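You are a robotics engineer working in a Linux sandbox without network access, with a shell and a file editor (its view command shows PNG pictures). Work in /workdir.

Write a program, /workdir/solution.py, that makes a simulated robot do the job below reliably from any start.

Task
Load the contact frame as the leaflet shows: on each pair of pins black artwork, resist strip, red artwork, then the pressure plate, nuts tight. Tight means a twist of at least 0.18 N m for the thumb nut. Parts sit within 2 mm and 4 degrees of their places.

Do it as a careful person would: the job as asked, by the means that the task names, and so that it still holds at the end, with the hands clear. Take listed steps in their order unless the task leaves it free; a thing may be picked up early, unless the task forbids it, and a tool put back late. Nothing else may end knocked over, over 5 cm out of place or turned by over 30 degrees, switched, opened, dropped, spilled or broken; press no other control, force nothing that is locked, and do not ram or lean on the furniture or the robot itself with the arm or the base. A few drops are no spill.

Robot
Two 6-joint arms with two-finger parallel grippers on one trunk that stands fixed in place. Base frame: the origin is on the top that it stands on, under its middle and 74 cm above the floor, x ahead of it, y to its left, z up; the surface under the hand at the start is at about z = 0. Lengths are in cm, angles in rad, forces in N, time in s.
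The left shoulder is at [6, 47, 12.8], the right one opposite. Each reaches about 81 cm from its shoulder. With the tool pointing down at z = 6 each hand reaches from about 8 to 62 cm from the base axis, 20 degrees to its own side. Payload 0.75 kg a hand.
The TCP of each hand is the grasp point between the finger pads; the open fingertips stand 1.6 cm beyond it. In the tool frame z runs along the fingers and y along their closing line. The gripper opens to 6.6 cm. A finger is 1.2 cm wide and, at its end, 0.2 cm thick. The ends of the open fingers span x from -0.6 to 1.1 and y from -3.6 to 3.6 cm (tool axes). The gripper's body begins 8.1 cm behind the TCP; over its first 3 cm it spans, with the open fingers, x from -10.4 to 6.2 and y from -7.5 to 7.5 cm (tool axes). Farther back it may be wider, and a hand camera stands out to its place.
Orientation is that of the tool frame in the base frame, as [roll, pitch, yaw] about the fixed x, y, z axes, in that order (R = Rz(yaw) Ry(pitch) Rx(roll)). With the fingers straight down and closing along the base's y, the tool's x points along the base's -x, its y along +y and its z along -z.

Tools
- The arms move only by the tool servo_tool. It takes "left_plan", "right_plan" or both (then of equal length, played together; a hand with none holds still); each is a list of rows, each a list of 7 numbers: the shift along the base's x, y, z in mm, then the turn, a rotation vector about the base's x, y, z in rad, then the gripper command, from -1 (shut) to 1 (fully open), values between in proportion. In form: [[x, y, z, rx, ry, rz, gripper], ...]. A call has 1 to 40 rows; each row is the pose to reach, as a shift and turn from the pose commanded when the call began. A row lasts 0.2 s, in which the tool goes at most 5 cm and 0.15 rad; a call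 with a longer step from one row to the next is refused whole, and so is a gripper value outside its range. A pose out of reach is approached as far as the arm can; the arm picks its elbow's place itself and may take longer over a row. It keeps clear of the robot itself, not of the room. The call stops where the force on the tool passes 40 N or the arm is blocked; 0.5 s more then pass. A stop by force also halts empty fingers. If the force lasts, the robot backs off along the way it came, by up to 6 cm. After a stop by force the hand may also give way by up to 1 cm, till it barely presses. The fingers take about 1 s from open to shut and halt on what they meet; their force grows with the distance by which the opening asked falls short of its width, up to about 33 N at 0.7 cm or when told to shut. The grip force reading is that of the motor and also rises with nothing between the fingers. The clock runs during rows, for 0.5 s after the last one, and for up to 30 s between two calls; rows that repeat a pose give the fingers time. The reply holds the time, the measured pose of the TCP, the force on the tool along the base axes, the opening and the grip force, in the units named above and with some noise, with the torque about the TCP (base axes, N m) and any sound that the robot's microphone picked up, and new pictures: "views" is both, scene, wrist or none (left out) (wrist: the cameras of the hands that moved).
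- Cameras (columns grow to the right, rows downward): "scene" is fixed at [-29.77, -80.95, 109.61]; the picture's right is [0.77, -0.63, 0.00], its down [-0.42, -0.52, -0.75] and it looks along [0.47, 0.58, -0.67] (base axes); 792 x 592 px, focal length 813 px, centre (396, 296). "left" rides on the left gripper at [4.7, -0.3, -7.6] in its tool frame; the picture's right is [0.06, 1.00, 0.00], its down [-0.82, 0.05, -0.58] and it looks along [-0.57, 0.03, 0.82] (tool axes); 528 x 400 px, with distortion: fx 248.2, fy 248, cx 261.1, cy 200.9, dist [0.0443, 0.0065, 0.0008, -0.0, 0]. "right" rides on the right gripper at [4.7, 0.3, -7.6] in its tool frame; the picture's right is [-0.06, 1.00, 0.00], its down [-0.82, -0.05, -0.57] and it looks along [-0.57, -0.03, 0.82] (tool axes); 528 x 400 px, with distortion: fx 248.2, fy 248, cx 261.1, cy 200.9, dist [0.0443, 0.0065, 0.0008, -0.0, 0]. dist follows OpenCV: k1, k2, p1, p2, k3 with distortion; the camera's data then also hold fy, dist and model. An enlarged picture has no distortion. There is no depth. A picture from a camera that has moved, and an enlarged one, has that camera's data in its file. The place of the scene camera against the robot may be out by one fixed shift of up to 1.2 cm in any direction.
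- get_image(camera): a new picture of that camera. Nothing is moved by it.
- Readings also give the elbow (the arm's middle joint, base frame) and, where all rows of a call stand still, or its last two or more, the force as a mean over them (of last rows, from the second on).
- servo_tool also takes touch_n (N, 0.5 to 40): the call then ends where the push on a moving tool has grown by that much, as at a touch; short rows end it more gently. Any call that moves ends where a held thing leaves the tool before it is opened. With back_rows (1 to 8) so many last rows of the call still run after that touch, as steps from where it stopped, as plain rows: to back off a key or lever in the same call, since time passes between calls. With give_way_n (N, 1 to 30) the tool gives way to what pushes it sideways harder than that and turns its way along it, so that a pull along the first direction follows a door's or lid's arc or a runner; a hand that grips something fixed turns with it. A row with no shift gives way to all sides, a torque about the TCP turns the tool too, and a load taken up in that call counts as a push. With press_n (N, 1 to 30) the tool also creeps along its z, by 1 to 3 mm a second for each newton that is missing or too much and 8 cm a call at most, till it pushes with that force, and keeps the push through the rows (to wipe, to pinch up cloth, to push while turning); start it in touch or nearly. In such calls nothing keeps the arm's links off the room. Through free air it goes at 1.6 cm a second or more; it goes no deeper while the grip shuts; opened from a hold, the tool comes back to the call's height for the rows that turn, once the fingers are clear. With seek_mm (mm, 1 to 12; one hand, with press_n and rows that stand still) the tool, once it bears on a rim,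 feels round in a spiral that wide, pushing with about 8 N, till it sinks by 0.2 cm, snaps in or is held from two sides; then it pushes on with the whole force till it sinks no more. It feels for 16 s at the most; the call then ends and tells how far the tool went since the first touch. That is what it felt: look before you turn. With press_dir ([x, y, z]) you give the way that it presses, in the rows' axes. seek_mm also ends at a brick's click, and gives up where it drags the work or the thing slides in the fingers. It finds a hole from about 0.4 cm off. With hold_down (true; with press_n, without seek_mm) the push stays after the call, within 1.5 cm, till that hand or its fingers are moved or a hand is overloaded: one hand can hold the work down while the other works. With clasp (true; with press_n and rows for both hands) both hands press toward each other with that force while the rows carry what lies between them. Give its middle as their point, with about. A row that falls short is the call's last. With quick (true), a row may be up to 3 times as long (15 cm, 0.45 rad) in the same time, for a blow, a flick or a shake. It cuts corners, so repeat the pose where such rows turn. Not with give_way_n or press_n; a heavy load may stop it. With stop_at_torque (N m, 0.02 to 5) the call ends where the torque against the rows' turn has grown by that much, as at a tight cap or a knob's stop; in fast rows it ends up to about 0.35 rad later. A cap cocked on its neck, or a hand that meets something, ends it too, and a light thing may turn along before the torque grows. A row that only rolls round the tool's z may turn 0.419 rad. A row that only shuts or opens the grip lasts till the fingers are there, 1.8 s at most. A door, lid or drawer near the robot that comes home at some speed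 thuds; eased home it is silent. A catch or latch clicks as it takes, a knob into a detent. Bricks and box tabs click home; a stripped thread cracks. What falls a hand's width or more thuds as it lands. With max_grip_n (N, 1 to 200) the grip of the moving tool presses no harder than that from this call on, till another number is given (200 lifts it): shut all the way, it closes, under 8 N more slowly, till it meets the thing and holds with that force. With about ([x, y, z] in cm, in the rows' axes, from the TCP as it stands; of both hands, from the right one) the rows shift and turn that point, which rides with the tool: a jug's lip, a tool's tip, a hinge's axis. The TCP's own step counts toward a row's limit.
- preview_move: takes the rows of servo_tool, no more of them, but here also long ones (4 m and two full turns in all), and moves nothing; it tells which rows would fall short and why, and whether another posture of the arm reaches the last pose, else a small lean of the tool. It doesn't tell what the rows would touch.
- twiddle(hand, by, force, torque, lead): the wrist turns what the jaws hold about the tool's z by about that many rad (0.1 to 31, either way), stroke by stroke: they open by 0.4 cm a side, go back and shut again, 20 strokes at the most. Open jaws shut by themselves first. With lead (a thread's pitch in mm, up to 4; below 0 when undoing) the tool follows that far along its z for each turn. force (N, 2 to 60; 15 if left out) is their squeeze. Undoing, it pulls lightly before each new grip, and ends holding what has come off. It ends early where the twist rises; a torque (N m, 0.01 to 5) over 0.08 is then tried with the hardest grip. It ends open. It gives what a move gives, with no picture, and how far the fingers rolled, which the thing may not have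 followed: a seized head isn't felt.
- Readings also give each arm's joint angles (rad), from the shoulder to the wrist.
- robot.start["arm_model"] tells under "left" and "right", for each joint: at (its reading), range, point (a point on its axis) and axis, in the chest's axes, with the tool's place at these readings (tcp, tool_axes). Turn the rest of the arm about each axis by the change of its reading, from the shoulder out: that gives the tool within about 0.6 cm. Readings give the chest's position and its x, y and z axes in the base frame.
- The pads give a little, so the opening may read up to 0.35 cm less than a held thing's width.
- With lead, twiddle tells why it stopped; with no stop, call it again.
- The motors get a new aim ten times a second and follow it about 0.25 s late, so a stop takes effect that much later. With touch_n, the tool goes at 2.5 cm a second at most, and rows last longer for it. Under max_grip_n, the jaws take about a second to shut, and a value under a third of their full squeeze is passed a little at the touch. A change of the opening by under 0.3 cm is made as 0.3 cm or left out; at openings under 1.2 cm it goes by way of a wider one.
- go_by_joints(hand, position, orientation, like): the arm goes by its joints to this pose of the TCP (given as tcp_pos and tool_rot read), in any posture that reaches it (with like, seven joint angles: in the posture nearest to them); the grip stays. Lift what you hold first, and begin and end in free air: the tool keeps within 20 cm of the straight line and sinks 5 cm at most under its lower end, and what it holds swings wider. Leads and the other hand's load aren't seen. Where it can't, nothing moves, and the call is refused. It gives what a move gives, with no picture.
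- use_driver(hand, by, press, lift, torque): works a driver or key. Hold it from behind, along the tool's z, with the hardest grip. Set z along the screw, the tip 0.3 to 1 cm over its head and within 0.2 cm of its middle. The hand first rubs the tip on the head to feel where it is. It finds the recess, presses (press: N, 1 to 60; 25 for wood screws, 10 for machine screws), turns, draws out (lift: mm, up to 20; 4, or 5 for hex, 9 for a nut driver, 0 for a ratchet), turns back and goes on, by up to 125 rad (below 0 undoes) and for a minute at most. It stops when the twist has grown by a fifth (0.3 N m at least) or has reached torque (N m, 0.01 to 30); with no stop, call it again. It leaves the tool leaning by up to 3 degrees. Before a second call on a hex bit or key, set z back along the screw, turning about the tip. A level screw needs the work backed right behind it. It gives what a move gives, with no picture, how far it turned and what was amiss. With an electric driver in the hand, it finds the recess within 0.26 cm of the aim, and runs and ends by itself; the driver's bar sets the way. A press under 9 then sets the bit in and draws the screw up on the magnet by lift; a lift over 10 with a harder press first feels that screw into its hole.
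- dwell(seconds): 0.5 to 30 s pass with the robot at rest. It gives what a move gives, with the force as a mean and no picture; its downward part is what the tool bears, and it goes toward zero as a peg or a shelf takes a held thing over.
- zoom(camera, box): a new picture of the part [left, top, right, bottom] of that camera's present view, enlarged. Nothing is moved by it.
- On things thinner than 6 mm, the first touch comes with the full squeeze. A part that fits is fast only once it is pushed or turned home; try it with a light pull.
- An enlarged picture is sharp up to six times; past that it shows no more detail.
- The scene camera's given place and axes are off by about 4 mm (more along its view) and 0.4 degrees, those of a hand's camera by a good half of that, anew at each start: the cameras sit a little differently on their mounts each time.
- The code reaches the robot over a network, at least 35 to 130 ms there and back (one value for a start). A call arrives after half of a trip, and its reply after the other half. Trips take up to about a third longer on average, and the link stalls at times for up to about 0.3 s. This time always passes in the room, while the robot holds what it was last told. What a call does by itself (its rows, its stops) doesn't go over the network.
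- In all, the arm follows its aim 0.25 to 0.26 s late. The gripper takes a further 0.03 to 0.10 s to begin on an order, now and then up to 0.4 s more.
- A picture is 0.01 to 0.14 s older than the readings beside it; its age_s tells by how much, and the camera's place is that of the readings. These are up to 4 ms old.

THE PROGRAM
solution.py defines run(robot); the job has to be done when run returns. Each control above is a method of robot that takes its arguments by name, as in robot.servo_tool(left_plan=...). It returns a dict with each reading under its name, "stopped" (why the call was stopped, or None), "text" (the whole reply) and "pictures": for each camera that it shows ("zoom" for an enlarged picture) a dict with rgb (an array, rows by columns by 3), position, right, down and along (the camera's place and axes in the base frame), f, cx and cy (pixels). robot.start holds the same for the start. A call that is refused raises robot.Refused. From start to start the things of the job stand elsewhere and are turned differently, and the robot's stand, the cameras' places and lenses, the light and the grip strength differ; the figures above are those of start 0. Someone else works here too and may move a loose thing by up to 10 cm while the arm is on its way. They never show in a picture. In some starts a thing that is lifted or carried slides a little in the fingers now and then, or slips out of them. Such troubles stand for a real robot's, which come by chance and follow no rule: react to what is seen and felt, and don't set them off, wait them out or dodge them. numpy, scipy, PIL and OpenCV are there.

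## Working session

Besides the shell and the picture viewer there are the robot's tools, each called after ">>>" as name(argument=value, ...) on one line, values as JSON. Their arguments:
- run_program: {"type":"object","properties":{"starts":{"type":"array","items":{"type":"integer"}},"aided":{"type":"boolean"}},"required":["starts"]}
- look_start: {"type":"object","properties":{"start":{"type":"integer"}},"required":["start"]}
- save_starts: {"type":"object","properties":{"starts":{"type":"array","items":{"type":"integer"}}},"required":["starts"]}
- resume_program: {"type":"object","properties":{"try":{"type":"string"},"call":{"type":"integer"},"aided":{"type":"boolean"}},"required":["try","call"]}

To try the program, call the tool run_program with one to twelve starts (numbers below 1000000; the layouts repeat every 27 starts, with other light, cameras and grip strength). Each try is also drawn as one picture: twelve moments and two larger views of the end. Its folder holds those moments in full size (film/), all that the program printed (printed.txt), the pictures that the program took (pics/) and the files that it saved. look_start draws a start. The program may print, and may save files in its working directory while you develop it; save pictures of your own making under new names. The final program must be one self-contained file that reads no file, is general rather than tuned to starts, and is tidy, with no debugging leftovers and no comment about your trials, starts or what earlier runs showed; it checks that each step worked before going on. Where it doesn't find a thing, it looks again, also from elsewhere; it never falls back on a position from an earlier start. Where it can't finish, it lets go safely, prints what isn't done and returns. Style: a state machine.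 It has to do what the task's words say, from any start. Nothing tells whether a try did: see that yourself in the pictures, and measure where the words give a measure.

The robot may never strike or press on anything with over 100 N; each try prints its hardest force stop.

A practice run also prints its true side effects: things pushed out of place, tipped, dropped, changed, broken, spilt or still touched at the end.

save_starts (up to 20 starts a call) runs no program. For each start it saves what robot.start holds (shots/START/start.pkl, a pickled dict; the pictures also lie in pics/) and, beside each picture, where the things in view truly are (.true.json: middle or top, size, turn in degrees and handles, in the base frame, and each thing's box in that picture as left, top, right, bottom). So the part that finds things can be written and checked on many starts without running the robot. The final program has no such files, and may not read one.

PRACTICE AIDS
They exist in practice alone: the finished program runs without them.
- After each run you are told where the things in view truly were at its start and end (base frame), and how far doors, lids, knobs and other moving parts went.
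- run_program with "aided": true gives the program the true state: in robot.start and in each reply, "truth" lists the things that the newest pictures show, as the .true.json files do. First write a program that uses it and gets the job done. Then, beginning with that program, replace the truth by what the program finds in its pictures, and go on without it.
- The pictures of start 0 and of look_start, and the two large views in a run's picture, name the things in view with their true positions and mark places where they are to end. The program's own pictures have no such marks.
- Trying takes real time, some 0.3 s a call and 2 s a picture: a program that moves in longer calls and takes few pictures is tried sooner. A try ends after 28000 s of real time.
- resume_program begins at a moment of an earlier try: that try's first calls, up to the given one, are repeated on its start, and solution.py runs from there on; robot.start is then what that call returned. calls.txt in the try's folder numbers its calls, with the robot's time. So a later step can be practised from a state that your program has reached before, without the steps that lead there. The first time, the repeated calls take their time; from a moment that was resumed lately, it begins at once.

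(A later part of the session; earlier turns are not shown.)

>>> run_program(starts=[148,149,150,151,152,153,154,155,156,157,158,159], aided=true)

```text
start 148: the program ran to its end; ended at 1193 s after 985 calls; force stops 0; side effects: none; picture: runs/087_start148/film.png
truly, at the start (base frame, cm): register pin middle [21.2, 49.2, 2.1], turned 101.0 degrees; register pin middle [22.0, 45.3, 2.1], turned 101.0 degrees; register pin middle [22.7, 41.4, 2.1], turned 101.0 degrees; register pin middle [23.5, 37.4, 2.1], turned 101.0 degrees; bottom artwork middle [31.4, 43.4, 1.6], turned 3.0 degrees; resist strip middle [47.3, 44.2, 1.5], turned 3.0 degrees; top artwork middle [39.3, 43.8, 1.6], turned 3.0 degrees; bottom artwork middle [37.2, -2.2, 1.6], turned 4.0 degrees; resist strip middle [29.3, -2.7, 1.5], turned 4.0 degrees; top artwork middle [45.2, -1.6, 1.6], turned 4.0 degrees; pressure plate middle [46.6, 19.5, 1.7], turned -82.0 degrees; thumb nut middle [9.8, 10.0, 0.8], turned 17.0 degrees; thumb nut middle [26.7, -13.5, 0.8], turned -138.0 degrees; leaflet middle [59.9, -51.0, 13.3], turned -90.0 degrees; spacer sleeve middle [42.5, -33.0, 1.6], turned 90.0 degrees; spacer sleeve middle [36.5, -33.0, 1.6], turned 90.0 degrees
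truly, at the end (base frame, cm): register pin middle [25.4, 14.0, 2.9], turned 34.0 degrees; register pin middle [36.6, 14.0, 2.9], turned 56.0 degrees; register pin middle [25.4, 24.0, 2.9], turned 79.0 degrees; register pin middle [36.6, 24.0, 2.9], turned 146.0 degrees; bottom artwork middle [31.0, 24.0, 2.5], turned 90.0 degrees; resist strip middle [31.0, 24.0, 2.8], turned 90.0 degrees; top artwork middle [31.1, 23.9, 3.0], turned 90.0 degrees; resist strip middle [31.1, 13.9, 2.8], turned -90.0 degrees; top artwork middle [30.9, 13.9, 3.0], turned -90.0 degrees; pressure plate middle [31.0, 18.9, 4.9], turned 90.0 degrees; thumb nut middle [31.0, 9.0, 4.8], turned -89.0 degrees; thumb nut middle [31.0, 29.0, 4.8], turned 34.0 degrees; artwork rest middle [39.3, 43.8, 0.7], turned -87.0 degrees; register pin holder middle [22.3, 43.2, 0.7], turned -78.0 degrees; spacer sleeve middle [30.5, -33.0, 1.6], turned 90.0 degrees; spacer sleeve middle [36.5, -33.0, 1.6], turned 90.0 degrees
The contact frame is loaded and its nuts are tight.
cpu 51 [np.float64(0.26), np.float64(0.29)]

start 149: the program ran to its end; ended at 1135 s after 890 calls; force stops 0; side effects: none; picture: runs/087_start149/film.png
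truly, at the start (base frame, cm): register pin middle [19.3, 42.5, 2.1], turned 61.0 degrees; register pin middle [17.4, 39.0, 2.1], turned 61.0 degrees; register pin middle [15.5, 35.5, 2.1], turned 61.0 degrees; register pin middle [13.5, 32.0, 2.1], turned 61.0 degrees; bottom artwork middle [31.8, 40.9, 1.6], turned 3.0 degrees; resist strip middle [47.8, 41.8, 1.5], turned 3.0 degrees; top artwork middle [39.8, 41.4, 1.6], turned 3.0 degrees; bottom artwork middle [36.3, -3.6, 1.6], turned 3.0 degrees; resist strip middle [28.3, -4.1, 1.5], turned 3.0 degrees; top artwork middle [44.3, -3.2, 1.6], turned 3.0 degrees; pressure plate middle [46.3, 19.6, 1.7], turned -89.0 degrees; thumb nut middle [6.6, 10.9, 0.8], turned 31.0 degrees; thumb nut middle [25.4, -14.4, 0.8], turned 97.0 degrees; leaflet middle [59.9, -51.0, 13.3], turned -90.0 degrees; spacer sleeve middle [42.5, -33.0, 1.6], turned 90.0 degrees; spacer sleeve middle [36.5, -33.0, 1.6], turned 90.0 degrees
truly, at the end (base frame, cm): register pin middle [25.4, 14.0, 2.9], turned 12.0 degrees; register pin middle [36.6, 14.0, 2.9], turned 44.0 degrees; register pin middle [25.4, 24.0, 2.9], turned 56.0 degrees; register pin middle [36.6, 24.0, 2.9], turned 90.0 degrees; bottom artwork middle [31.0, 24.0, 2.5], turned -90.0 degrees; resist strip middle [31.0, 24.0, 2.8], turned 90.0 degrees; top artwork middle [31.0, 24.0, 3.0], turned 90.0 degrees; bottom artwork middle [31.0, 13.9, 2.6], turned -90.0 degrees; resist strip middle [31.0, 13.9, 2.8], turned -90.0 degrees; top artwork middle [31.0, 13.9, 3.0], turned -90.0 degrees; pressure plate middle [30.9, 19.0, 4.9], turned 90.0 degrees; thumb nut middle [31.0, 29.0, 4.8], turned -106.0 degrees; thumb nut middle [31.0, 9.0, 4.8], turned -76.0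 degrees; artwork rest middle [39.8, 41.4, 0.7], turned -87.0 degrees; spacer sleeve middle [30.5, -33.0, 1.6], turned 90.0 degrees; spacer sleeve middle [36.5, -33.0, 1.6], turned 90.0 degrees
The contact frame is loaded and its nuts are tight.
cpu 50 [np.float64(0.37), np.float64(0.37)]

start 150: the program ran to its end; ended at 1268 s after 1048 calls; force stops 0; side effects: none; picture: runs/087_start150/film.png
truly, at the start (base frame, cm): register pin middle [19.9, 49.7, 2.1], turned 107.0 degrees; register pin middle [21.1, 45.9, 2.1], turned 107.0 degrees; register pin middle [22.2, 42.0, 2.1], turned 107.0 degrees; register pin middle [23.4, 38.2, 2.1], turned 107.0 degrees; bottom artwork middle [33.5, 41.9, 1.6], turned 0.0 degrees; resist strip middle [49.5, 41.9, 1.5], turned 0.0 degrees; top artwork middle [41.5, 41.9, 1.6], turned 0.0 degrees; bottom artwork middle [32.9, -4.3, 1.6], turned -14.0 degrees; resist strip middle [25.1, -2.4, 1.5], turned -14.0 degrees; top artwork middle [40.7, -6.2, 1.6], turned -14.0 degrees; pressure plate middle [46.6, 16.0, 1.7], turned -89.0 degrees; thumb nut middle [13.3, 33.2, 0.8], turned 27.0 degrees; thumb nut middle [22.1, -15.1, 0.8], turned -92.0 degrees; artwork rest middle [32.9, -4.3, 0.7], turned -104.0 degrees; contact frame base middle [31.0, 19.0, 2.7], turned -90.0 degrees; artwork rest middle [41.5, 41.9, 0.7], turned -90.0 degrees
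truly, at the end (base frame, cm): register pin middle [25.4, 14.0, 2.9], turned 34.0 degrees; register pin middle [36.6, 14.0, 2.9], turned 56.0 degrees; register pin middle [25.4, 24.0, 2.9], turned 79.0 degrees; register pin middle [36.6, 24.0, 2.9], turned 146.0 degrees; bottom artwork middle [31.0, 24.1, 2.5], turned -90.0 degrees; resist strip middle [31.0, 24.1, 2.8], turned 90.0 degrees; top artwork middle [31.0, 24.1, 3.0], turned -90.0 degrees; bottom artwork middle [31.0, 13.9, 2.6], turned -90.0 degrees; resist strip middle [31.0, 14.0, 2.8], turned 90.0 degrees; top artwork middle [31.1, 14.0, 3.0], turned 90.0 degrees; pressure plate middle [31.0, 19.0, 4.9], turned 90.0 degrees; thumb nut middle [31.0, 29.0, 4.8], turned -17.0 degrees; thumb nut middle [31.0, 9.0, 4.8], turned 177.0 degrees; artwork rest middle [41.5, 41.9, 0.7], turned -90.0 degrees; register pin holder middle [21.7, 43.9, 0.7], turned -73.0 degrees; spacer sleeve middle [30.5, -33.0, 1.6], turned 90.0 degrees
The contact frame is loaded and its nuts are tight.
cpu 54 [np.float64(0.2), np.float64(0.23)]

start 151: the program ran to its end; ended at 1090 s after 874 calls; force stops 0; side effects: none; picture: runs/087_start151/film.png
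truly, at the start (base frame, cm): register pin middle [18.7, 42.7, 2.1], turned 81.0 degrees; register pin middle [18.0, 38.7, 2.1], turned 81.0 degrees; register pin middle [17.4, 34.8, 2.1], turned 81.0 degrees; register pin middle [16.8, 30.8, 2.1], turned 81.0 degrees; bottom artwork middle [33.0, 44.2, 1.6], turned -6.0 degrees; resist strip middle [48.9, 42.4, 1.5], turned -6.0 degrees; top artwork middle [40.9, 43.3, 1.6], turned -6.0 degrees; bottom artwork middle [41.3, -7.0, 1.6], turned -1.0 degrees; resist strip middle [33.3, -6.8, 1.5], turned -1.0 degrees; top artwork middle [49.3, -7.1, 1.6], turned -1.0 degrees; pressure plate middle [48.0, 21.1, 1.7], turned -90.0 degrees; thumb nut middle [24.4, 1.1, 0.8], turned 32.0 degrees; thumb nut middle [16.5, -12.2, 0.8], turned 104.0 degrees; leaflet middle [59.9, -51.0, 13.3], turned -90.0 degrees; spacer sleeve middle [42.5, -33.0, 1.6], turned 90.0 degrees; spacer sleeve middle [36.5, -33.0, 1.6], turned 90.0 degrees
truly, at the end (base frame, cm): register pin middle [25.4, 14.0, 2.9], turned 44.0 degrees; register pin middle [36.6, 14.0, 2.9], turned 79.0 degrees; register pin middle [25.4, 24.0, 2.9], turned 92.0 degrees; register pin middle [36.6, 24.0, 2.9], turned 148.0 degrees; bottom artwork middle [31.0, 24.0, 2.5], turned -90.0 degrees; resist strip middle [31.0, 24.1, 2.8], turned -90.0 degrees; top artwork middle [31.0, 24.0, 3.0], turned 90.0 degrees; bottom artwork middle [31.1, 14.0, 2.6], turned -90.0 degrees; resist strip middle [31.1, 14.0, 2.8], turned -90.0 degrees; top artwork middle [31.0, 14.0, 3.0], turned -90.0 degrees; pressure plate middle [31.0, 19.0, 4.9], turned 90.0 degrees; thumb nut middle [31.0, 9.0, 4.8], turned 50.0 degrees; thumb nut middle [31.0, 29.0, 4.8], turned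 -49.0 degrees; artwork rest middle [40.9, 43.3, 0.7], turned -96.0 degrees; spacer sleeve middle [30.5, -33.0, 1.6], turned 90.0 degrees; spacer sleeve middle [36.5, -33.0, 1.6], turned 90.0 degrees
The contact frame is loaded and its nuts are tight.
cpu 41 [np.float64(0.3), np.float64(0.36)]

start 152: the program ran to its end; ended at 1064 s after 857 calls; force stops 0; side effects: none; picture: runs/087_start152/film.png
truly, at the start (base frame, cm): register pin middle [24.2, 49.0, 2.1], turned 77.0 degrees; register pin middle [23.3, 45.1, 2.1], turned 77.0 degrees; register pin middle [22.4, 41.2, 2.1], turned 77.0 degrees; register pin middle [21.6, 37.3, 2.1], turned 77.0 degrees; bottom artwork middle [31.5, 44.2, 1.6], turned 2.0 degrees; resist strip middle [47.5, 44.7, 1.5], turned 2.0 degrees; top artwork middle [39.5, 44.4, 1.6], turned 2.0 degrees; bottom artwork middle [36.7, -4.7, 1.6], turned -8.0 degrees; resist strip middle [28.8, -3.5, 1.5], turned -8.0 degrees; top artwork middle [44.6, -5.8, 1.6], turned -8.0 degrees; pressure plate middle [45.2, 16.8, 1.7], turned -91.0 degrees; thumb nut middle [19.2, -12.4, 0.8], turned 170.0 degrees; thumb nut middle [25.2, -15.5, 0.8], turned 158.0 degrees; leaflet middle [59.9, -51.0, 13.3], turned -90.0 degrees; spacer sleeve middle [42.5, -33.0, 1.6], turned 90.0 degrees; spacer sleeve middle [36.5, -33.0, 1.6], turned 90.0 degrees
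truly, at the end (base frame, cm): register pin middle [25.4, 24.0, 2.9], turned 11.0 degrees; register pin middle [25.4, 14.0, 2.9], turned 11.0 degrees; register pin middle [36.6, 14.0, 2.9], turned 36.0 degrees; register pin middle [36.6, 24.0, 2.9], turned 79.0 degrees; bottom artwork middle [31.0, 24.0, 2.5], turned 90.0 degrees; resist strip middle [31.0, 23.9, 2.8], turned 90.0 degrees; top artwork middle [31.0, 23.9, 3.0], turned 90.0 degrees; bottom artwork middle [30.9, 14.0, 2.6], turned -90.0 degrees; resist strip middle [31.0, 14.0, 2.8], turned -90.0 degrees; top artwork middle [31.0, 14.0, 3.0], turned -90.0 degrees; pressure plate middle [31.0, 18.9, 4.9], turned 90.0 degrees; thumb nut middle [31.0, 9.0, 4.8], turned 148.0 degrees; thumb nut middle [31.0, 29.0, 4.8], turned -94.0 degrees; artwork rest middle [39.5, 44.4, 0.7], turned -88.0 degrees; register pin holder middle [23.0, 43.1, 0.7], turned -102.0 degrees; spacer sleeve middle [30.5, -33.0, 1.6], turned 90.0 degrees
PICK: the pressure plate is not seen at [44.6 16.5  0. ]
The contact frame is loaded and its nuts are tight.
cpu 47 [np.float64(0.27), np.float64(0.28)]

start 153: the program ran to its end; ended at 1089 s after 913 calls; force stops 0; side effects: none; picture: runs/087_start153/film.png
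truly, at the start (base frame, cm): register pin middle [15.9, 38.4, 2.1], turned 98.0 degrees; register pin middle [16.5, 34.4, 2.1], turned 98.0 degrees; register pin middle [17.0, 30.5, 2.1], turned 98.0 degrees; register pin middle [17.6, 26.5, 2.1], turned 98.0 degrees; bottom artwork middle [32.5, 45.4, 1.6], turned -11.0 degrees; resist strip middle [48.2, 42.4, 1.5], turned -11.0 degrees; top artwork middle [40.3, 43.9, 1.6], turned -11.0 degrees; bottom artwork middle [34.4, -3.1, 1.6], turned -3.0 degrees; resist strip middle [26.5, -2.6, 1.5], turned -3.0 degrees; top artwork middle [42.4, -3.5, 1.6], turned -3.0 degrees; pressure plate middle [45.9, 19.4, 1.7], turned -86.0 degrees; thumb nut middle [10.2, 11.0, 0.8], turned -78.0 degrees; thumb nut middle [16.2, 8.3, 0.8], turned -15.0 degrees; leaflet middle [59.9, -51.0, 13.3], turned -90.0 degrees; spacer sleeve middle [42.5, -33.0, 1.6], turned 90.0 degrees; spacer sleeve middle [36.5, -33.0, 1.6], turned 90.0 degrees
truly, at the end (base frame, cm): register pin middle [25.4, 14.0, 2.9], turned 88.0 degrees; register pin middle [36.6, 13.9, 2.9], turned 134.0 degrees; register pin middle [25.4, 24.0, 2.9], turned 131.0 degrees; register pin middle [36.6, 24.0, 2.9], turned 146.0 degrees; bottom artwork middle [31.0, 24.0, 2.5], turned -90.0 degrees; resist strip middle [31.0, 24.0, 2.8], turned -90.0 degrees; top artwork middle [31.0, 24.0, 3.0], turned -90.0 degrees; bottom artwork middle [31.1, 13.9, 2.6], turned -90.0 degrees; resist strip middle [31.1, 13.9, 2.8], turned -90.0 degrees; top artwork middle [31.0, 13.9, 3.0], turned 90.0 degrees; pressure plate middle [30.9, 19.0, 4.9], turned 90.0 degrees; thumb nut middle [31.0, 29.0, 4.8], turned 155.0 degrees; thumb nut middle [31.0, 9.0, 4.8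], turned -47.0 degrees; artwork rest middle [40.3, 43.9, 0.7], turned -101.0 degrees; spacer sleeve middle [30.5, -33.0, 1.6], turned 90.0 degrees; spacer sleeve middle [36.5, -33.0, 1.6], turned 90.0 degrees
The contact frame is loaded and its nuts are tight.
cpu 44 [np.float64(0.43), np.float64(0.26)]

start 154: the program ran to its end; ended at 1232 s after 1005 calls; force stops 0; side effects: none; picture: runs/087_start154/film.png
truly, at the start (base frame, cm): register pin middle [23.3, 50.8, 2.1], turned 77.0 degrees; register pin middle [22.4, 46.9, 2.1], turned 77.0 degrees; register pin middle [21.6, 43.0, 2.1], turned 77.0 degrees; register pin middle [20.7, 39.1, 2.1], turned 77.0 degrees; bottom artwork middle [33.6, 43.7, 1.6], turned -7.0 degrees; resist strip middle [49.4, 41.7, 1.5], turned -7.0 degrees; top artwork middle [41.5, 42.7, 1.6], turned -7.0 degrees; bottom artwork middle [41.7, -2.7, 1.6], turned 5.0 degrees; resist strip middle [33.7, -3.4, 1.5], turned 5.0 degrees; top artwork middle [49.6, -2.0, 1.6], turned 5.0 degrees; pressure plate middle [46.6, 18.9, 1.7], turned -98.0 degrees; thumb nut middle [12.4, 13.1, 0.8], turned -115.0 degrees; thumb nut middle [46.1, -14.2, 0.8], turned -153.0 degrees; leaflet middle [59.9, -51.0, 13.3], turned -90.0 degrees; spacer sleeve middle [42.5, -33.0, 1.6], turned 90.0 degrees; spacer sleeve middle [36.5, -33.0, 1.6], turned 90.0 degrees
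truly, at the end (base frame, cm): register pin middle [36.6, 24.0, 2.9], turned 34.0 degrees; register pin middle [25.4, 24.0, 2.9], turned 34.0 degrees; register pin middle [25.4, 14.0, 2.9], turned 32.0 degrees; register pin middle [36.6, 14.0, 2.9], turned 57.0 degrees; bottom artwork middle [31.0, 24.0, 2.5], turned -90.0 degrees; resist strip middle [31.0, 24.0, 2.8], turned -90.0 degrees; top artwork middle [30.9, 24.0, 3.0], turned -90.0 degrees; bottom artwork middle [31.0, 14.0, 2.6], turned -90.0 degrees; resist strip middle [31.0, 14.0, 2.8], turned -90.0 degrees; top artwork middle [31.1, 14.0, 3.0], turned -90.0 degrees; pressure plate middle [30.9, 19.0, 4.9], turned 90.0 degrees; thumb nut middle [31.0, 9.0, 4.8], turned -166.0 degrees; thumb nut middle [31.0, 29.0, 4.8], turned 168.0 degrees; register pin holder middle [21.9, 44.9, 0.7], turned -103.0 degrees; artwork rest middle [41.5, 42.7, 0.7], turned -97.0 degrees; spacer sleeve middle [30.5, -33.0, 1.6], turned 90.0 degrees
PLACE: the left hand stopped: stopped in row 3 (left hand): the held thing left the tool; the commanded pose is now the measured one
The contact frame is loaded and its nuts are tight.
cpu 94 [np.float64(0.33), np.float64(0.38)]

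start 155: the program ran to its end; ended at 1274 s after 971 calls; force stops 0; side effects: none; picture: runs/087_start155/film.png
truly, at the start (base frame, cm): register pin middle [25.8, 48.1, 2.1], turned 90.0 degrees; register pin middle [25.8, 44.1, 2.1], turned 90.0 degrees; register pin middle [25.8, 40.1, 2.1], turned 90.0 degrees; register pin middle [25.8, 36.1, 2.1], turned 90.0 degrees; bottom artwork middle [33.0, 46.0, 1.6], turned -3.0 degrees; resist strip middle [49.0, 45.2, 1.5], turned -3.0 degrees; top artwork middle [41.0, 45.6, 1.6], turned -3.0 degrees; bottom artwork middle [39.9, -3.7, 1.6], turned 5.0 degrees; resist strip middle [31.9, -4.3, 1.5], turned 5.0 degrees; top artwork middle [47.9, -3.0, 1.6], turned 5.0 degrees; pressure plate middle [47.5, 21.5, 1.7], turned -90.0 degrees; thumb nut middle [50.3, -13.7, 0.8], turned -163.0 degrees; thumb nut middle [8.2, 9.1, 0.8], turned -83.0 degrees; leaflet middle [59.9, -51.0, 13.3], turned -90.0 degrees; spacer sleeve middle [42.5, -33.0, 1.6], turned 90.0 degrees; spacer sleeve middle [36.5, -33.0, 1.6], turned 90.0 degrees
truly, at the end (base frame, cm): register pin middle [25.4, 14.0, 2.9], turned 34.0 degrees; register pin middle [36.6, 14.0, 2.9], turned 56.0 degrees; register pin middle [25.4, 24.0, 2.9], turned 56.0 degrees; register pin middle [36.6, 24.0, 2.9], turned 79.0 degrees; bottom artwork middle [31.0, 24.1, 2.5], turned 90.0 degrees; resist strip middle [31.0, 24.0, 2.8], turned 90.0 degrees; top artwork middle [31.1, 24.0, 3.0], turned -90.0 degrees; bottom artwork middle [31.0, 14.1, 2.6], turned -90.0 degrees; resist strip middle [31.1, 14.1, 2.8], turned -90.0 degrees; top artwork middle [31.1, 14.0, 3.0], turned -90.0 degrees; pressure plate middle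 [31.0, 19.0, 4.9], turned 90.0 degrees; thumb nut middle [31.0, 29.0, 4.8], turned 133.0 degrees; thumb nut middle [31.0, 9.0, 4.8], turned 151.0 degrees; register pin holder middle [25.7, 42.1, 0.7], turned -90.0 degrees; artwork rest middle [41.0, 45.6, 0.7], turned -93.0 degrees; spacer sleeve middle [30.5, -33.0, 1.6], turned 90.0 degrees
The contact frame is loaded and its nuts are tight.
cpu 78 [np.float64(0.39), np.float64(0.51)]

start 156: the program ran to its end; ended at 1088 s after 874 calls; force stops 0; side effects: none; picture: runs/087_start156/film.png
truly, at the start (base frame, cm): register pin middle [19.8, 36.4, 2.1], turned 84.0 degrees; register pin middle [19.4, 32.4, 2.1], turned 84.0 degrees; register pin middle [19.0, 28.4, 2.1], turned 84.0 degrees; register pin middle [18.6, 24.4, 2.1], turned 84.0 degrees; bottom artwork middle [31.8, 45.4, 1.6], turned 0.0 degrees; resist strip middle [47.8, 45.5, 1.5], turned 0.0 degrees; top artwork middle [39.8, 45.5, 1.6], turned 0.0 degrees; bottom artwork middle [40.1, -5.9, 1.6], turned -2.0 degrees; resist strip middle [32.1, -5.6, 1.5], turned -2.0 degrees; top artwork middle [48.1, -6.2, 1.6], turned -2.0 degrees; pressure plate middle [46.6, 17.3, 1.7], turned -99.0 degrees; thumb nut middle [25.3, -11.3, 0.8], turned 10.0 degrees; thumb nut middle [10.4, -1.7, 0.8], turned 143.0 degrees; leaflet middle [59.9, -51.0, 13.3], turned -90.0 degrees; spacer sleeve middle [42.5, -33.0, 1.6], turned 90.0 degrees; spacer sleeve middle [36.5, -33.0, 1.6], turned 90.0 degrees
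truly, at the end (base frame, cm): register pin middle [25.3, 14.1, 2.9], turned 56.0 degrees; register pin middle [36.5, 14.0, 2.9], turned 137.0 degrees; register pin middle [25.4, 24.1, 2.9], turned 142.0 degrees; register pin middle [36.6, 24.0, 2.9], turned 146.0 degrees; bottom artwork middle [30.9, 24.0, 2.5], turned -91.0 degrees; resist strip middle [31.0, 24.0, 2.8], turned -91.0 degrees; top artwork middle [31.0, 24.0, 3.0], turned 89.0 degrees; resist strip middle [30.9, 14.0, 2.8], turned -90.0 degrees; top artwork middle [30.9, 14.0, 3.0], turned -90.0 degrees; pressure plate middle [30.8, 19.0, 4.9], turned 89.0 degrees; thumb nut middle [30.8, 9.0, 4.8], turned -97.0 degrees; thumb nut middle [31.0, 29.0, 4.8], turned -21.0 degrees; artwork rest middle [39.8, 45.5, 0.7], turned -90.0 degrees; spacer sleeve middle [30.5, -33.0, 1.6], turned 90.0 degrees; spacer sleeve middle [36.5, -33.0, 1.6], turned 90.0 degrees; bellows cup middle [30.5, -27.5, 2.0], turned -90.0 degrees
The contact frame is loaded and its nuts are tight.
cpu 45 [np.float64(0.36), np.float64(0.37)]

start 157: the program ran to its end; ended at 1211 s after 937 calls; force stops 0; side effects: none; picture: runs/087_start157/film.png
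truly, at the start (base frame, cm): register pin middle [17.9, 41.0, 2.1], turned 70.0 degrees; register pin middle [16.6, 37.2, 2.1], turned 70.0 degrees; register pin middle [15.2, 33.5, 2.1], turned 70.0 degrees; register pin middle [13.8, 29.7, 2.1], turned 70.0 degrees; bottom artwork middle [32.8, 41.6, 1.6], turned 13.0 degrees; resist strip middle [48.4, 45.1, 1.5], turned 13.0 degrees; top artwork middle [40.6, 43.4, 1.6], turned 13.0 degrees; bottom artwork middle [47.9, -6.1, 1.6], turned 16.0 degrees; resist strip middle [40.3, -8.3, 1.5], turned 16.0 degrees; top artwork middle [55.6, -3.9, 1.6], turned 16.0 degrees; pressure plate middle [47.3, 22.0, 1.7], turned -85.0 degrees; thumb nut middle [21.7, -11.6, 0.8], turned 108.0 degrees; thumb nut middle [16.5, 23.8, 0.8], turned 128.0 degrees; leaflet middle [59.9, -51.0, 13.3], turned -90.0 degrees; spacer sleeve middle [42.5, -33.0, 1.6], turned 90.0 degrees; spacer sleeve middle [36.5, -33.0, 1.6], turned 90.0 degrees
truly, at the end (base frame, cm): register pin middle [25.4, 14.0, 2.9], turned 35.0 degrees; register pin middle [36.6, 14.0, 2.9], turned 56.0 degrees; register pin middle [25.4, 23.9, 2.9], turned 123.0 degrees; register pin middle [36.6, 24.0, 2.9], turned 124.0 degrees; bottom artwork middle [31.0, 23.9, 2.5], turned -90.0 degrees; resist strip middle [31.0, 24.0, 2.8], turned 90.0 degrees; top artwork middle [31.1, 23.9, 3.0], turned 90.0 degrees; bottom artwork middle [30.9, 14.0, 2.6], turned -90.0 degrees; resist strip middle [30.9, 14.0, 2.8], turned -90.0 degrees; top artwork middle [31.0, 14.0, 3.0], turned -90.0 degrees; pressure plate middle [31.0, 18.9, 4.9], turned 90.0 degrees; thumb nut middle [31.0, 29.0, 4.8], turned -74.0 degrees; thumb nut middle [31.0, 9.0, 4.8], turned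 147.0 degrees; artwork rest middle [40.6, 43.4, 0.7], turned -77.0 degrees; spacer sleeve middle [30.5, -33.0, 1.6], turned 90.0 degrees; spacer sleeve middle [36.5, -33.0, 1.6], turned 90.0 degrees
PICK: the left hand is held off [55.   1.9  1.9]
The contact frame is loaded and its nuts are tight.
cpu 56 [np.float64(0.3), np.float64(0.28)]

start 158: the program ran to its end; ended at 1078 s after 860 calls; force stops 0; side effects: none; picture: runs/087_start158/film.png
truly, at the start (base frame, cm): register pin middle [19.0, 35.2, 2.1], turned 81.0 degrees; register pin middle [18.3, 31.2, 2.1], turned 81.0 degrees; register pin middle [17.7, 27.2, 2.1], turned 81.0 degrees; register pin middle [17.1, 23.3, 2.1], turned 81.0 degrees; bottom artwork middle [34.2, 46.5, 1.6], turned 1.0 degrees; resist strip middle [50.2, 46.7, 1.5], turned 1.0 degrees; top artwork middle [42.2, 46.6, 1.6], turned 1.0 degrees; bottom artwork middle [34.7, -3.7, 1.6], turned -5.0 degrees; resist strip middle [26.7, -3.0, 1.5], turned -5.0 degrees; top artwork middle [42.7, -4.5, 1.6], turned -5.0 degrees; pressure plate middle [47.6, 21.4, 1.7], turned -91.0 degrees; thumb nut middle [20.0, -12.0, 0.8], turned 93.0 degrees; thumb nut middle [49.8, -5.2, 0.8], turned -8.0 degrees; leaflet middle [59.9, -51.0, 13.3], turned -90.0 degrees; spacer sleeve middle [42.5, -33.0, 1.6], turned 90.0 degrees; spacer sleeve middle [36.5, -33.0, 1.6], turned 90.0 degrees
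truly, at the end (base frame, cm): register pin middle [25.4, 13.9, 2.9], turned 146.0 degrees; register pin middle [36.6, 14.0, 2.9], turned 138.0 degrees; register pin middle [25.4, 24.0, 2.9], turned 137.0 degrees; register pin middle [36.6, 24.0, 2.9], turned 124.0 degrees; bottom artwork middle [31.0, 23.9, 2.5], turned 90.0 degrees; resist strip middle [31.0, 24.0, 2.8], turned 90.0 degrees; top artwork middle [31.0, 23.9, 3.0], turned 90.0 degrees; bottom artwork middle [31.1, 13.9, 2.6], turned 90.0 degrees; resist strip middle [31.1, 13.9, 2.8], turned -90.0 degrees; top artwork middle [31.1, 13.9, 3.0], turned -90.0 degrees; pressure plate middle [31.0, 18.9, 4.9], turned 90.0 degrees; thumb nut middle [31.0, 29.0, 4.8], turned -83.0 degrees; thumb nut middle [31.0, 9.0, 4.8], turned 33.0 degrees; artwork rest middle [42.2, 46.6, 0.7], turned -89.0 degrees; spacer sleeve middle [30.5, -33.0, 1.6], turned 90.0 degrees; spacer sleeve middle [36.5, -33.0, 1.6], turned 90.0 degrees
The contact frame is loaded and its nuts are tight.
cpu 46 [np.float64(0.37), np.float64(0.3)]

start 159: the program ran to its end; ended at 1496 s after 810 calls; force stops 0; side effects: none; picture: runs/087_start159/film.png
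truly, at the start (base frame, cm): register pin middle [24.4, 50.2, 2.1], turned 70.0 degrees; register pin middle [23.0, 46.4, 2.1], turned 70.0 degrees; register pin middle [21.6, 42.6, 2.1], turned 70.0 degrees; register pin middle [20.3, 38.9, 2.1], turned 70.0 degrees; bottom artwork middle [33.1, 46.1, 1.6], turned -7.0 degrees; resist strip middle [49.0, 44.1, 1.5], turned -7.0 degrees; top artwork middle [41.0, 45.1, 1.6], turned -7.0 degrees; bottom artwork middle [40.5, -4.5, 1.6], turned 0.0 degrees; resist strip middle [32.5, -4.5, 1.5], turned 0.0 degrees; top artwork middle [48.5, -4.5, 1.6], turned 0.0 degrees; pressure plate middle [45.9, 15.9, 1.7], turned -87.0 degrees; thumb nut middle [17.5, 28.2, 0.8], turned -168.0 degrees; thumb nut middle [43.1, -15.7, 0.8], turned 124.0 degrees; leaflet middle [59.9, -51.0, 13.3], turned -90.0 degrees; spacer sleeve middle [42.5, -33.0, 1.6], turned 90.0 degrees; spacer sleeve middle [36.5, -33.0, 1.6], turned 90.0 degrees
truly, at the end (base frame, cm): register pin middle [25.3, 24.0, 2.9], turned 11.0 degrees; register pin middle [36.4, 14.0, 2.9], turned 34.0 degrees; register pin middle [25.2, 14.0, 2.9], turned 34.0 degrees; register pin middle [36.5, 23.9, 2.9], turned 58.0 degrees; bottom artwork middle [33.1, 46.1, 1.6], turned -7.0 degrees; resist strip middle [49.0, 44.1, 1.5], turned -7.0 degrees; top artwork middle [41.0, 45.1, 1.6], turned -7.0 degrees; bottom artwork middle [40.3, -4.5, 1.6], turned 1.0 degrees; resist strip middle [32.5, -4.5, 1.5], turned 0.0 degrees; top artwork middle [48.5, -4.5, 1.6], turned 0.0 degrees; pressure plate middle [45.9, 15.9, 1.7], turned -87.0 degrees; thumb nut middle [17.5, 28.2, 0.8], turned -168.0 degrees; thumb nut middle [43.1, -15.7, 0.8], turned 124.0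 degrees; register pin holder middle [22.5, 44.6, 0.7], turned -110.0 degrees; artwork rest middle [41.0, 45.1, 0.7], turned -97.0 degrees; spacer sleeve middle [30.5, -33.0, 1.6], turned 90.0 degrees
PICK: the fingers closed to 0.0 cm on the register pin
PICK: the black artwork at [31.7 17.8  2.2] cannot be reached
PICK: the black artwork at [31.8 17.7  2.1] cannot be reached
PICK: the black artwork at [31.8 17.7  2.1] cannot be reached
PICK: the black artwork at [31.7 17.8  2.2] cannot be reached
PICK: the black artwork at [31.7 17.9  2.3] cannot be reached
PICK: the black artwork at [31.7 17.8  2.2] cannot be reached
PICK: the black artwork at [31.8 17.6  2.1] cannot be reached
PICK: the black artwork at [31.7 17.8  2.3] cannot be reached
PICK: the black artwork at [31.7 17.8  2.2] cannot be reached
PICK: the black artwork at [31.8 17.6  2.1] cannot be reached
Not done: a black artwork is not in its place; a resist strip is not in its place; a red artwork is not in its place; a pressure plate is not in its place; a thumb nut is not in its place.
cpu 389 [0.0, 0.0]
```

```bash
cd /workdir && grep -v "preview\|   go \|RISE" runs/087_start159/log.txt | awk '/black artwork., /{c=1} c' | head -90 | cut -c1-200
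```

```text
[380] FIND_PART t=520 left ('black artwork', (0, -5.0, 2.4)) 
[380] PICK t=520 left ('black artwork', (0, -5.0, 2.4)) black artwork(31.9,17.8,2.18|5)
[380] SLIDE_OUT t=520 left ('black artwork', (0, -5.0, 2.4)) black artwork(31.9,17.8,2.18|5)
[381]    first_allowed left n27 k0 cost1.3 tips[28.3 18.3  4. ] head-90 lean0
[382]    set_fingers (0, 15.0) -> 0.0 tips[37.98 25.32  5.99]
[394] FIND_PART t=536 left ('black artwork', (0, -5.0, 2.4)) 
[395]    first_allowed left n30 k0 cost0.2 tips[24.  16.6 21.7] head0 lean15
[400]    first_allowed left n17 k0 cost0.2 tips[23.6 17.2 21.7] head-120 lean15
[404]    first_allowed left n5 k0 cost0.5 tips[24.4 17.  21.7] head90 lean15
[407]    things black artwork(34.0,47.2,1.40|83)
[408]    first_allowed left n36 k0 cost0.2 tips[31.8 20.3 21.7] head-120 lean15
[412]    first_allowed left n22 k0 cost0.1 tips[14.9 19.7 21.7] head-30 lean15
[415]    things black artwork(41.6,-3.4,1.40|-89)
[416]    first_allowed left n8 k0 cost1.5 tips[32.6  1.7 21. ] head90 lean30
[419]    things black artwork(41.6,-3.4,1.40|-89)
[420]    things black artwork(34.1,46.8,1.40|83) black artwork(41.6,-3.3,1.40|-88) black artwork(31.8,17.9,2.33|6)
[420] PICK t=589 left ('black artwork', (0, -5.0, 2.4)) black artwork(31.8,17.9,2.33|6)
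[420] SLIDE_OUT t=589 left ('black artwork', (0, -5.0, 2.4)) black artwork(31.8,17.9,2.33|6)
[421]    first_allowed left n31 k0 cost1.3 tips[28.1 18.4  4.1] head-60 lean0
[422]    set_fingers (0, 15.0) -> 4.68 tips[32.75  1.64 21.17]
[433] FIND_PART t=610 left ('black artwork', (0, -5.0, 2.4)) 
[434]    first_allowed left n30 k0 cost0.2 tips[23.9 16.6 21.7] head0 lean15
[439]    first_allowed left n17 k0 cost0.2 tips[23.5 17.3 21.7] head-120 lean15
[443]    first_allowed left n5 k0 cost0.5 tips[24.3 17.1 21.7] head90 lean15
[446]    things black artwork(34.0,47.2,1.40|83)
[447]    first_allowed left n36 k0 cost0.2 tips[31.8 20.3 21.7] head-120 lean15
[451]    first_allowed left n22 k0 cost0.1 tips[14.9 19.7 21.7] head-30 lean15
[454]    things black artwork(41.6,-3.4,1.40|91)
[455]    first_allowed left n8 k0 cost1.5 tips[32.6  1.7 21. ] head90 lean30
[458]    things black artwork(41.6,-3.4,1.40|91)
[459]    things black artwork(34.1,46.8,1.40|83) black artwork(41.6,-3.3,1.40|-88)
[460]    first_allowed left n8 k0 cost1.4 tips[18.3  0.7 21. ] head60 lean30
[464]    first_allowed left n18 k0 cost0.5 tips[49.1 20.5 21.7] head-180 lean15
[468]    first_allowed left n42 k0 cost0.1 tips[32.1 43.6 21.7] head0 lean15
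[471]    things black artwork(34.1,47.1,1.40|84)
[472]    first_allowed left n30 k0 cost0.4 tips[15.6 44.1 21.7] head90 lean15
[476]    first_allowed left n3 k0 cost2.7 tips[41.8  7.9 16.6] head-60 lean-25
[479]    things black artwork(41.6,-3.4,1.40|91)
[480]    first_allowed left n30 k0 cost0.3 tips[48.7 44.  21.7] head-90 lean15
[483]    things black artwork(34.0,47.2,1.40|83)
[484]    things black artwork(34.1,46.8,1.40|83)
[485]    first_allowed left n36 k0 cost0.2 tips[31.8 20.3 21.7] head-120 lean15
[489]    first_allowed left n19 k0 cost0.2 tips[32.4 19.7 21.7] head30 lean15
[493]    first_allowed left n4 k0 cost1.0 tips[32.4 20.4 21.7] head150 lean15
[497]    first_allowed left n22 k0 cost0.1 tips[14.9 19.7 21.7] head-30 lean15
[500]    things black artwork(41.6,-3.4,1.40|-89)
[501]    first_allowed left n13 k0 cost0.4 tips[15.5 19.8 21.7] head60 lean15
[504]    things black artwork(34.1,47.2,1.40|82)
[505]    first_allowed left n8 k0 cost1.6 tips[18.5 26.7 20.4] head-120 lean-5
[509]    things black artwork(34.1,46.8,1.40|83) black artwork(41.6,-3.3,1.40|-89)
[510]    first_allowed left n8 k0 cost1.5 tips[32.6  1.7 21. ] head90 lean30
[513]    things black artwork(41.6,-3.4,1.40|-89)
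[514]    first_allowed left n5 k0 cost2.2 tips[28.   2.2 20.4] head-60 lean-5
[517]    things black artwork(41.6,-3.4,1.40|91)
[518]    first_allowed left n8 k0 cost1.4 tips[18.3  0.7 21. ] head60 lean30
[522]    first_allowed left n5 k0 cost2.1 tips[18.5  2.7 20.4] head-120 lean-5
[526]    first_allowed left n18 k0 cost0.5 tips[49.1 20.5 21.7] head-180 lean15
[530]    first_allowed left n12 k0 cost1.3 tips[49.6 20.1 21.7] head90 lean15
[533]    things black artwork(33.3,48.5,0.00|81)
[534]    things black artwork(34.1,46.8,1.40|83) black artwork(31.7,17.9,2.33|5)
[534] PICK t=852 left ('black artwork', (0, -5.0, 2.4)) black artwork(31.7,17.9,2.33|5)
[534] SLIDE_OUT t=852 left ('black artwork', (0, -5.0, 2.4)) black artwork(31.7,17.9,2.33|5)
[535]    first_allowed left n32 k0 cost1.3 tips[28.1 18.4  4.1] head-60 lean0
[536]    set_fingers (0, 15.0) -> 4.63 tips[49.84 19.97 21.86]
[547] FIND_PART t=874 left ('black artwork', (0, -5.0, 2.4)) 
[548]    first_allowed left n30 k0 cost0.2 tips[23.8 16.7 21.7] head0 lean15
[553]    first_allowed left n17 k0 cost0.2 tips[23.4 17.4 21.7] head-120 lean15
[557]    first_allowed left n5 k0 cost0.5 tips[24.2 17.2 21.7] head90 lean15
[560]    things black artwork(34.1,47.2,1.40|83)
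[561]    first_allowed left n36 k0 cost0.2 tips[31.8 20.3 21.7] head-120 lean15
[565]    first_allowed left n22 k0 cost0.1 tips[14.9 19.7 21.7] head-30 lean15
[568]    things black artwork(41.6,-3.4,1.40|91)
[569]    first_allowed left n8 k0 cost1.5 tips[32.6  1.7 21. ] head90 lean30
[572]    things black artwork(41.6,-3.4,1.40|-89)
[573]    things black artwork(34.1,46.8,1.40|83) black artwork(41.6,-3.3,1.40|-89) black artwork(23.5,46.5,1.06|65) black artwork(31.7,17.8,2.21|5)
[573] PICK t=931 left ('black artwork', (0, -5.0, 2.4)) black artwork(31.7,17.8,2.21|5)
[573] RECOVER t=931 left ('black artwork', (0, -5.0, 2.4)) black artwork(31.7,17.8,2.21|5)
[573] TROUBLE the black artwork at [31.7 17.8  2.2] cannot be reached
[574] FIND_PART t=939 left ('black artwork', (0, -5.0, 2.4)) 
[575]    first_allowed left n36 k0 cost0.3 tips[32.  17.4 21.7] head30 lean15
[579]    first_allowed left n22 k0 cost0.3 tips[31.3 18.  21.7] head-120 lean15
[583]    first_allowed left n5 k0 cost0.6 tips[31.9 18.2 21.7] head150 lean15
[587]    first_allowed left n22 k0 cost0.3 tips[15.1 19.6 21.7] head0 lean15
[591]    first_allowed left n18 k0 cost0.7 tips[49.5 20.3 21.7] head120 lean15
[594]    things black artwork(34.0,47.1,1.40|82)
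[595]    first_allowed left n8 k0 cost1.7 tips[32.6  1.7 21. ] head90 lean30
[598]    things black artwork(41.6,-3.4,1.40|-89)
[599]    things black artwork(34.1,46.8,1.40|83) black artwork(41.6,-3.3,1.40|-89) black artwork(31.8,17.7,2.11|6)
[599] PICK t=991 left ('black artwork', (0, -5.0, 2.4)) black artwork(31.8,17.7,2.11|6)
[599] RECOVER t=991 left ('black artwork', (0, -5.0, 2.4)) black artwork(31.8,17.7,2.11|6)
```

View /workdir/runs/087_start159/film.png

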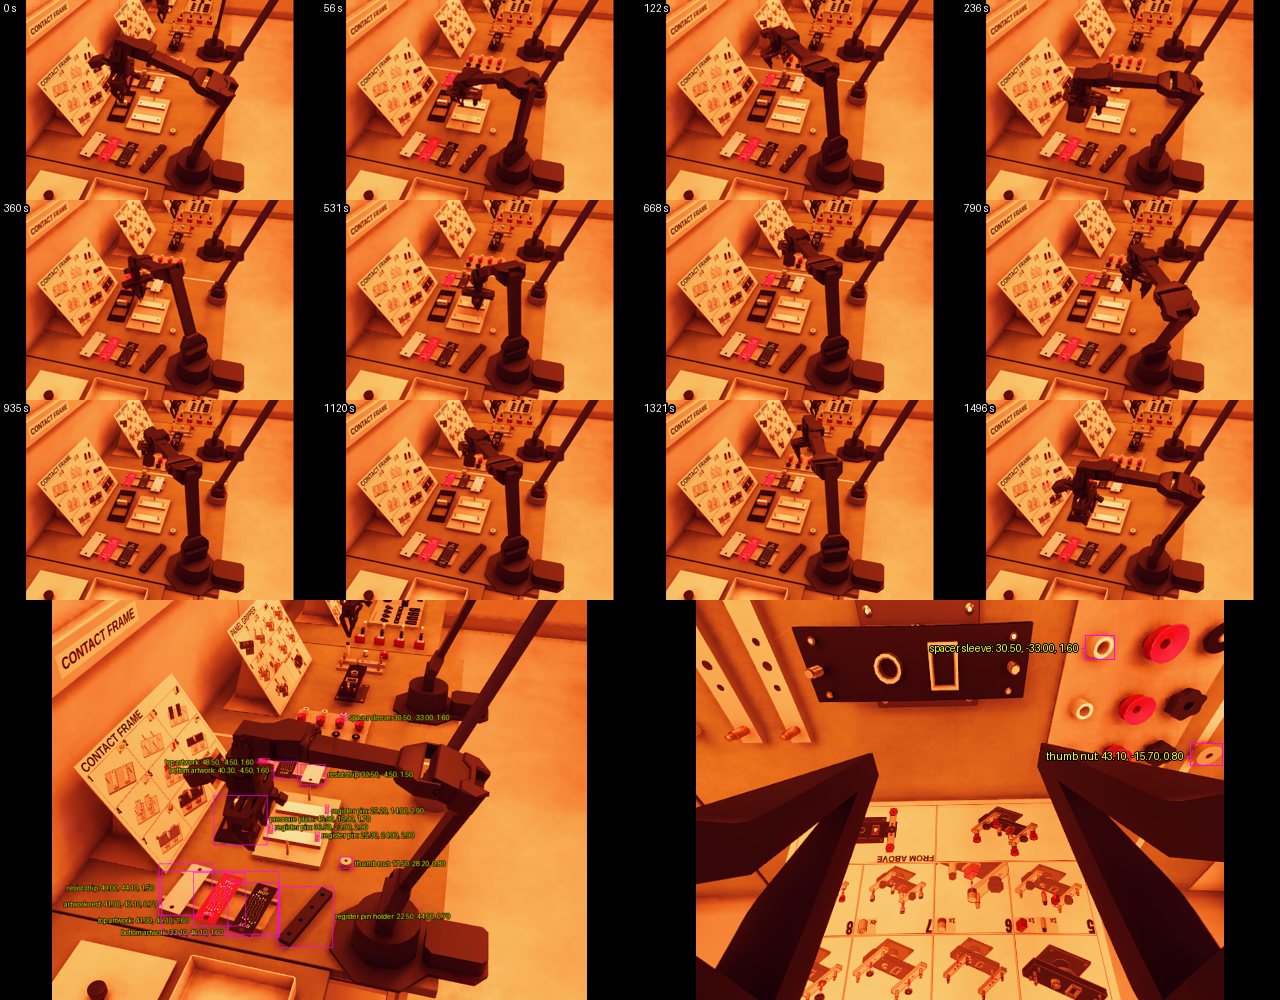

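```bash
cd /workdir && grep -v "preview\|   go \|RISE\|first_allowed\|settle\|fit d\|dip \|pin colour" runs/087_start159/log.txt | awk '/black artwork., /{exit} 1' | cut -c1-230 | head -90
```

```text
[0] START t=0 left  
[2] FIND_FRAME t=3 left  
[3] CALIBRATE t=3 left  
[53] SURVEY t=82 left  
[58]    things leaflet(56.2,20.7,0.00|-1)
[58]    things pin holder(41.9,17.5,0.00|-81)
[58]    things resist strip(29.5,25.6,-1.73|3)
[58]    things pressure plate(47.2,17.1,0.00|4)
[58]    things thumb nut(18.6,29.1,0.00|0)
[62]    things resist strip(33.8,-3.4,1.40|90)
[62]    things thumb nut(18.6,29.1,0.00|-0)
[66]    things pin holder(42.7,-4.6,0.00|94)
[66]    things pin holder(42.7,-4.6,0.00|94) register pin(42.3,1.4,0.40|94)
[66]    things black artwork(41.8,-3.3,1.40|-90)
[66]    things resist strip(33.7,-3.4,1.40|-89)
[66]    things red artwork(49.7,-3.3,1.40|-90)
[66]    things thumb nut(18.6,29.1,0.00|-0) thumb nut(44.4,-14.5,0.00|0)
[70]    things red artwork(49.8,-3.4,1.40|-90)
[75]    things black artwork(41.8,-3.4,1.40|-90)
[75]    things resist strip(33.8,-3.5,1.40|-90) resist strip(32.0,24.6,2.62|1) resist strip(32.1,14.9,2.41|2)
[79]    things pin holder(23.3,45.5,0.00|70)
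[79]    things pin holder(23.3,45.5,0.00|70) register pin(22.6,43.7,0.40|70) register pin(24.0,47.4,0.40|70) register pin(25.3,51.2,0.40|70)
[79]    things black artwork(34.0,47.2,1.55|83)
[79]    things resist strip(50.0,45.2,1.40|83)
[79]    things red artwork(42.1,46.2,1.40|83)
[84]    things black artwork(34.1,46.8,1.40|83) black artwork(41.7,-3.3,1.40|-90)
[92]    things black artwork(41.8,-3.3,1.40|-90)
[96]    things black artwork(34.0,47.1,1.40|83)
[100]    things black artwork(41.7,-3.4,1.40|-90)
[104]    things black artwork(34.0,47.2,1.40|83)
[109]    things black artwork(34.1,46.8,1.40|83) black artwork(41.7,-3.3,1.40|-90)
[117]    things black artwork(33.3,48.5,0.00|81)
[125]    things black artwork(41.8,-3.4,1.40|90)
[129]    things black artwork(41.8,-3.4,1.40|-90)
[133]    things black artwork(34.1,47.1,1.40|84)
[134]    things black artwork(34.1,46.8,1.40|83)
[161]    things black artwork(34.1,46.8,1.40|83) black artwork(41.7,-3.3,1.40|-90)
[165]    things black artwork(34.2,47.2,1.40|83)
[169]    things black artwork(41.8,-3.4,1.40|90)
[173]    things black artwork(34.0,47.2,1.40|83)
[181] FIND_PART t=305 left ('register pin', (-5.6, -5.0, 1.2)) 
[181] PICK t=305 left ('register pin', (-5.6, -5.0, 1.2)) register pin(22.6,43.7,0.40|70)
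[193]    set_fingers (0, 200.0) -> 0.65 tips[22.7  43.57  2.08]
[199] PLACE t=319 left ('register pin', (-5.6, -5.0, 1.2)) 
[213]    set_fingers (2.0, None) -> 1.94 tips[26.55 15.01  3.14]
[214] CHECK t=332 left ('register pin', (-5.6, -5.0, 1.2)) 
[217] FIND_PART t=334 left ('register pin', (5.6, -5.0, 1.2)) 
[217] PICK t=334 left ('register pin', (5.6, -5.0, 1.2)) register pin(24.0,47.4,0.40|70)
[229]    set_fingers (0, 200.0) -> 0.67 tips[24.11 47.53  2.03]
[235] PLACE t=348 left ('register pin', (5.6, -5.0, 1.2)) 
[251]    set_fingers (2.0, None) -> 1.97 tips[37.84 15.1   3.12]
[252] CHECK t=366 left ('register pin', (5.6, -5.0, 1.2)) 
[255] FIND_PART t=368 left ('register pin', (-5.6, 5.0, 1.2)) 
[255] PICK t=368 left ('register pin', (-5.6, 5.0, 1.2)) register pin(25.3,51.2,0.40|70)
[267]    set_fingers (0, 200.0) -> 0.67 tips[25.24 51.2   1.9 ]
[273] PLACE t=382 left ('register pin', (-5.6, 5.0, 1.2)) 
[291]    set_fingers (2.0, None) -> 1.97 tips[26.31 25.15  2.99]
[292] CHECK t=402 left ('register pin', (-5.6, 5.0, 1.2)) 
[295] FIND_PART t=403 left ('register pin', (5.6, 5.0, 1.2)) 
[295] PICK t=403 left ('register pin', (5.6, 5.0, 1.2)) register pin(42.3,1.4,0.40|94)
[308]    set_fingers (0, 200.0) -> 0.0 tips[41.91  0.76  1.85]
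[308] RECOVER t=418 left ('register pin', (5.6, 5.0, 1.2)) register pin(41.8,0.7,0.40|94)
[308] TROUBLE the fingers closed to 0.0 cm on the register pin
[310]    set_fingers (1.5, None) -> 1.49 tips[41.93  0.73  1.99]
[311] FIND_PART t=421 left ('register pin', (5.6, 5.0, 1.2)) 
[316]    things black artwork(41.6,-3.4,1.40|92)
[320]    things black artwork(41.6,-3.4,1.40|-89)
[324]    things pin holder(42.9,-5.3,0.00|-86)
[324]    things black artwork(41.7,-3.4,1.40|-89)
[328]    things black artwork(41.7,-3.4,1.40|91)
[332]    things black artwork(41.6,-3.4,1.40|-89)
[338]    things pin holder(23.4,45.4,0.00|70)
[338]    things pin holder(23.4,45.4,0.00|70) register pin(21.4,39.8,0.40|70)
[338]    things black artwork(34.1,46.8,1.40|83) black artwork(41.6,-3.3,1.40|-88) black artwork(31.9,17.8,2.18|5)
[338] PICK t=476 left ('register pin', (5.6, 5.0, 1.2)) register pin(21.4,39.8,0.40|70)
[351]    set_fingers (0, 200.0) -> 0.65 tips[21.38 40.06  1.87]
[357] PLACE t=499 left ('register pin', (5.6, 5.0, 1.2)) 
[376]    set_fingers (2.0, None) -> 1.94 tips[37.72 25.14  2.7 ]
[377] CHECK t=519 left ('register pin', (5.6, 5.0, 1.2)) 
```

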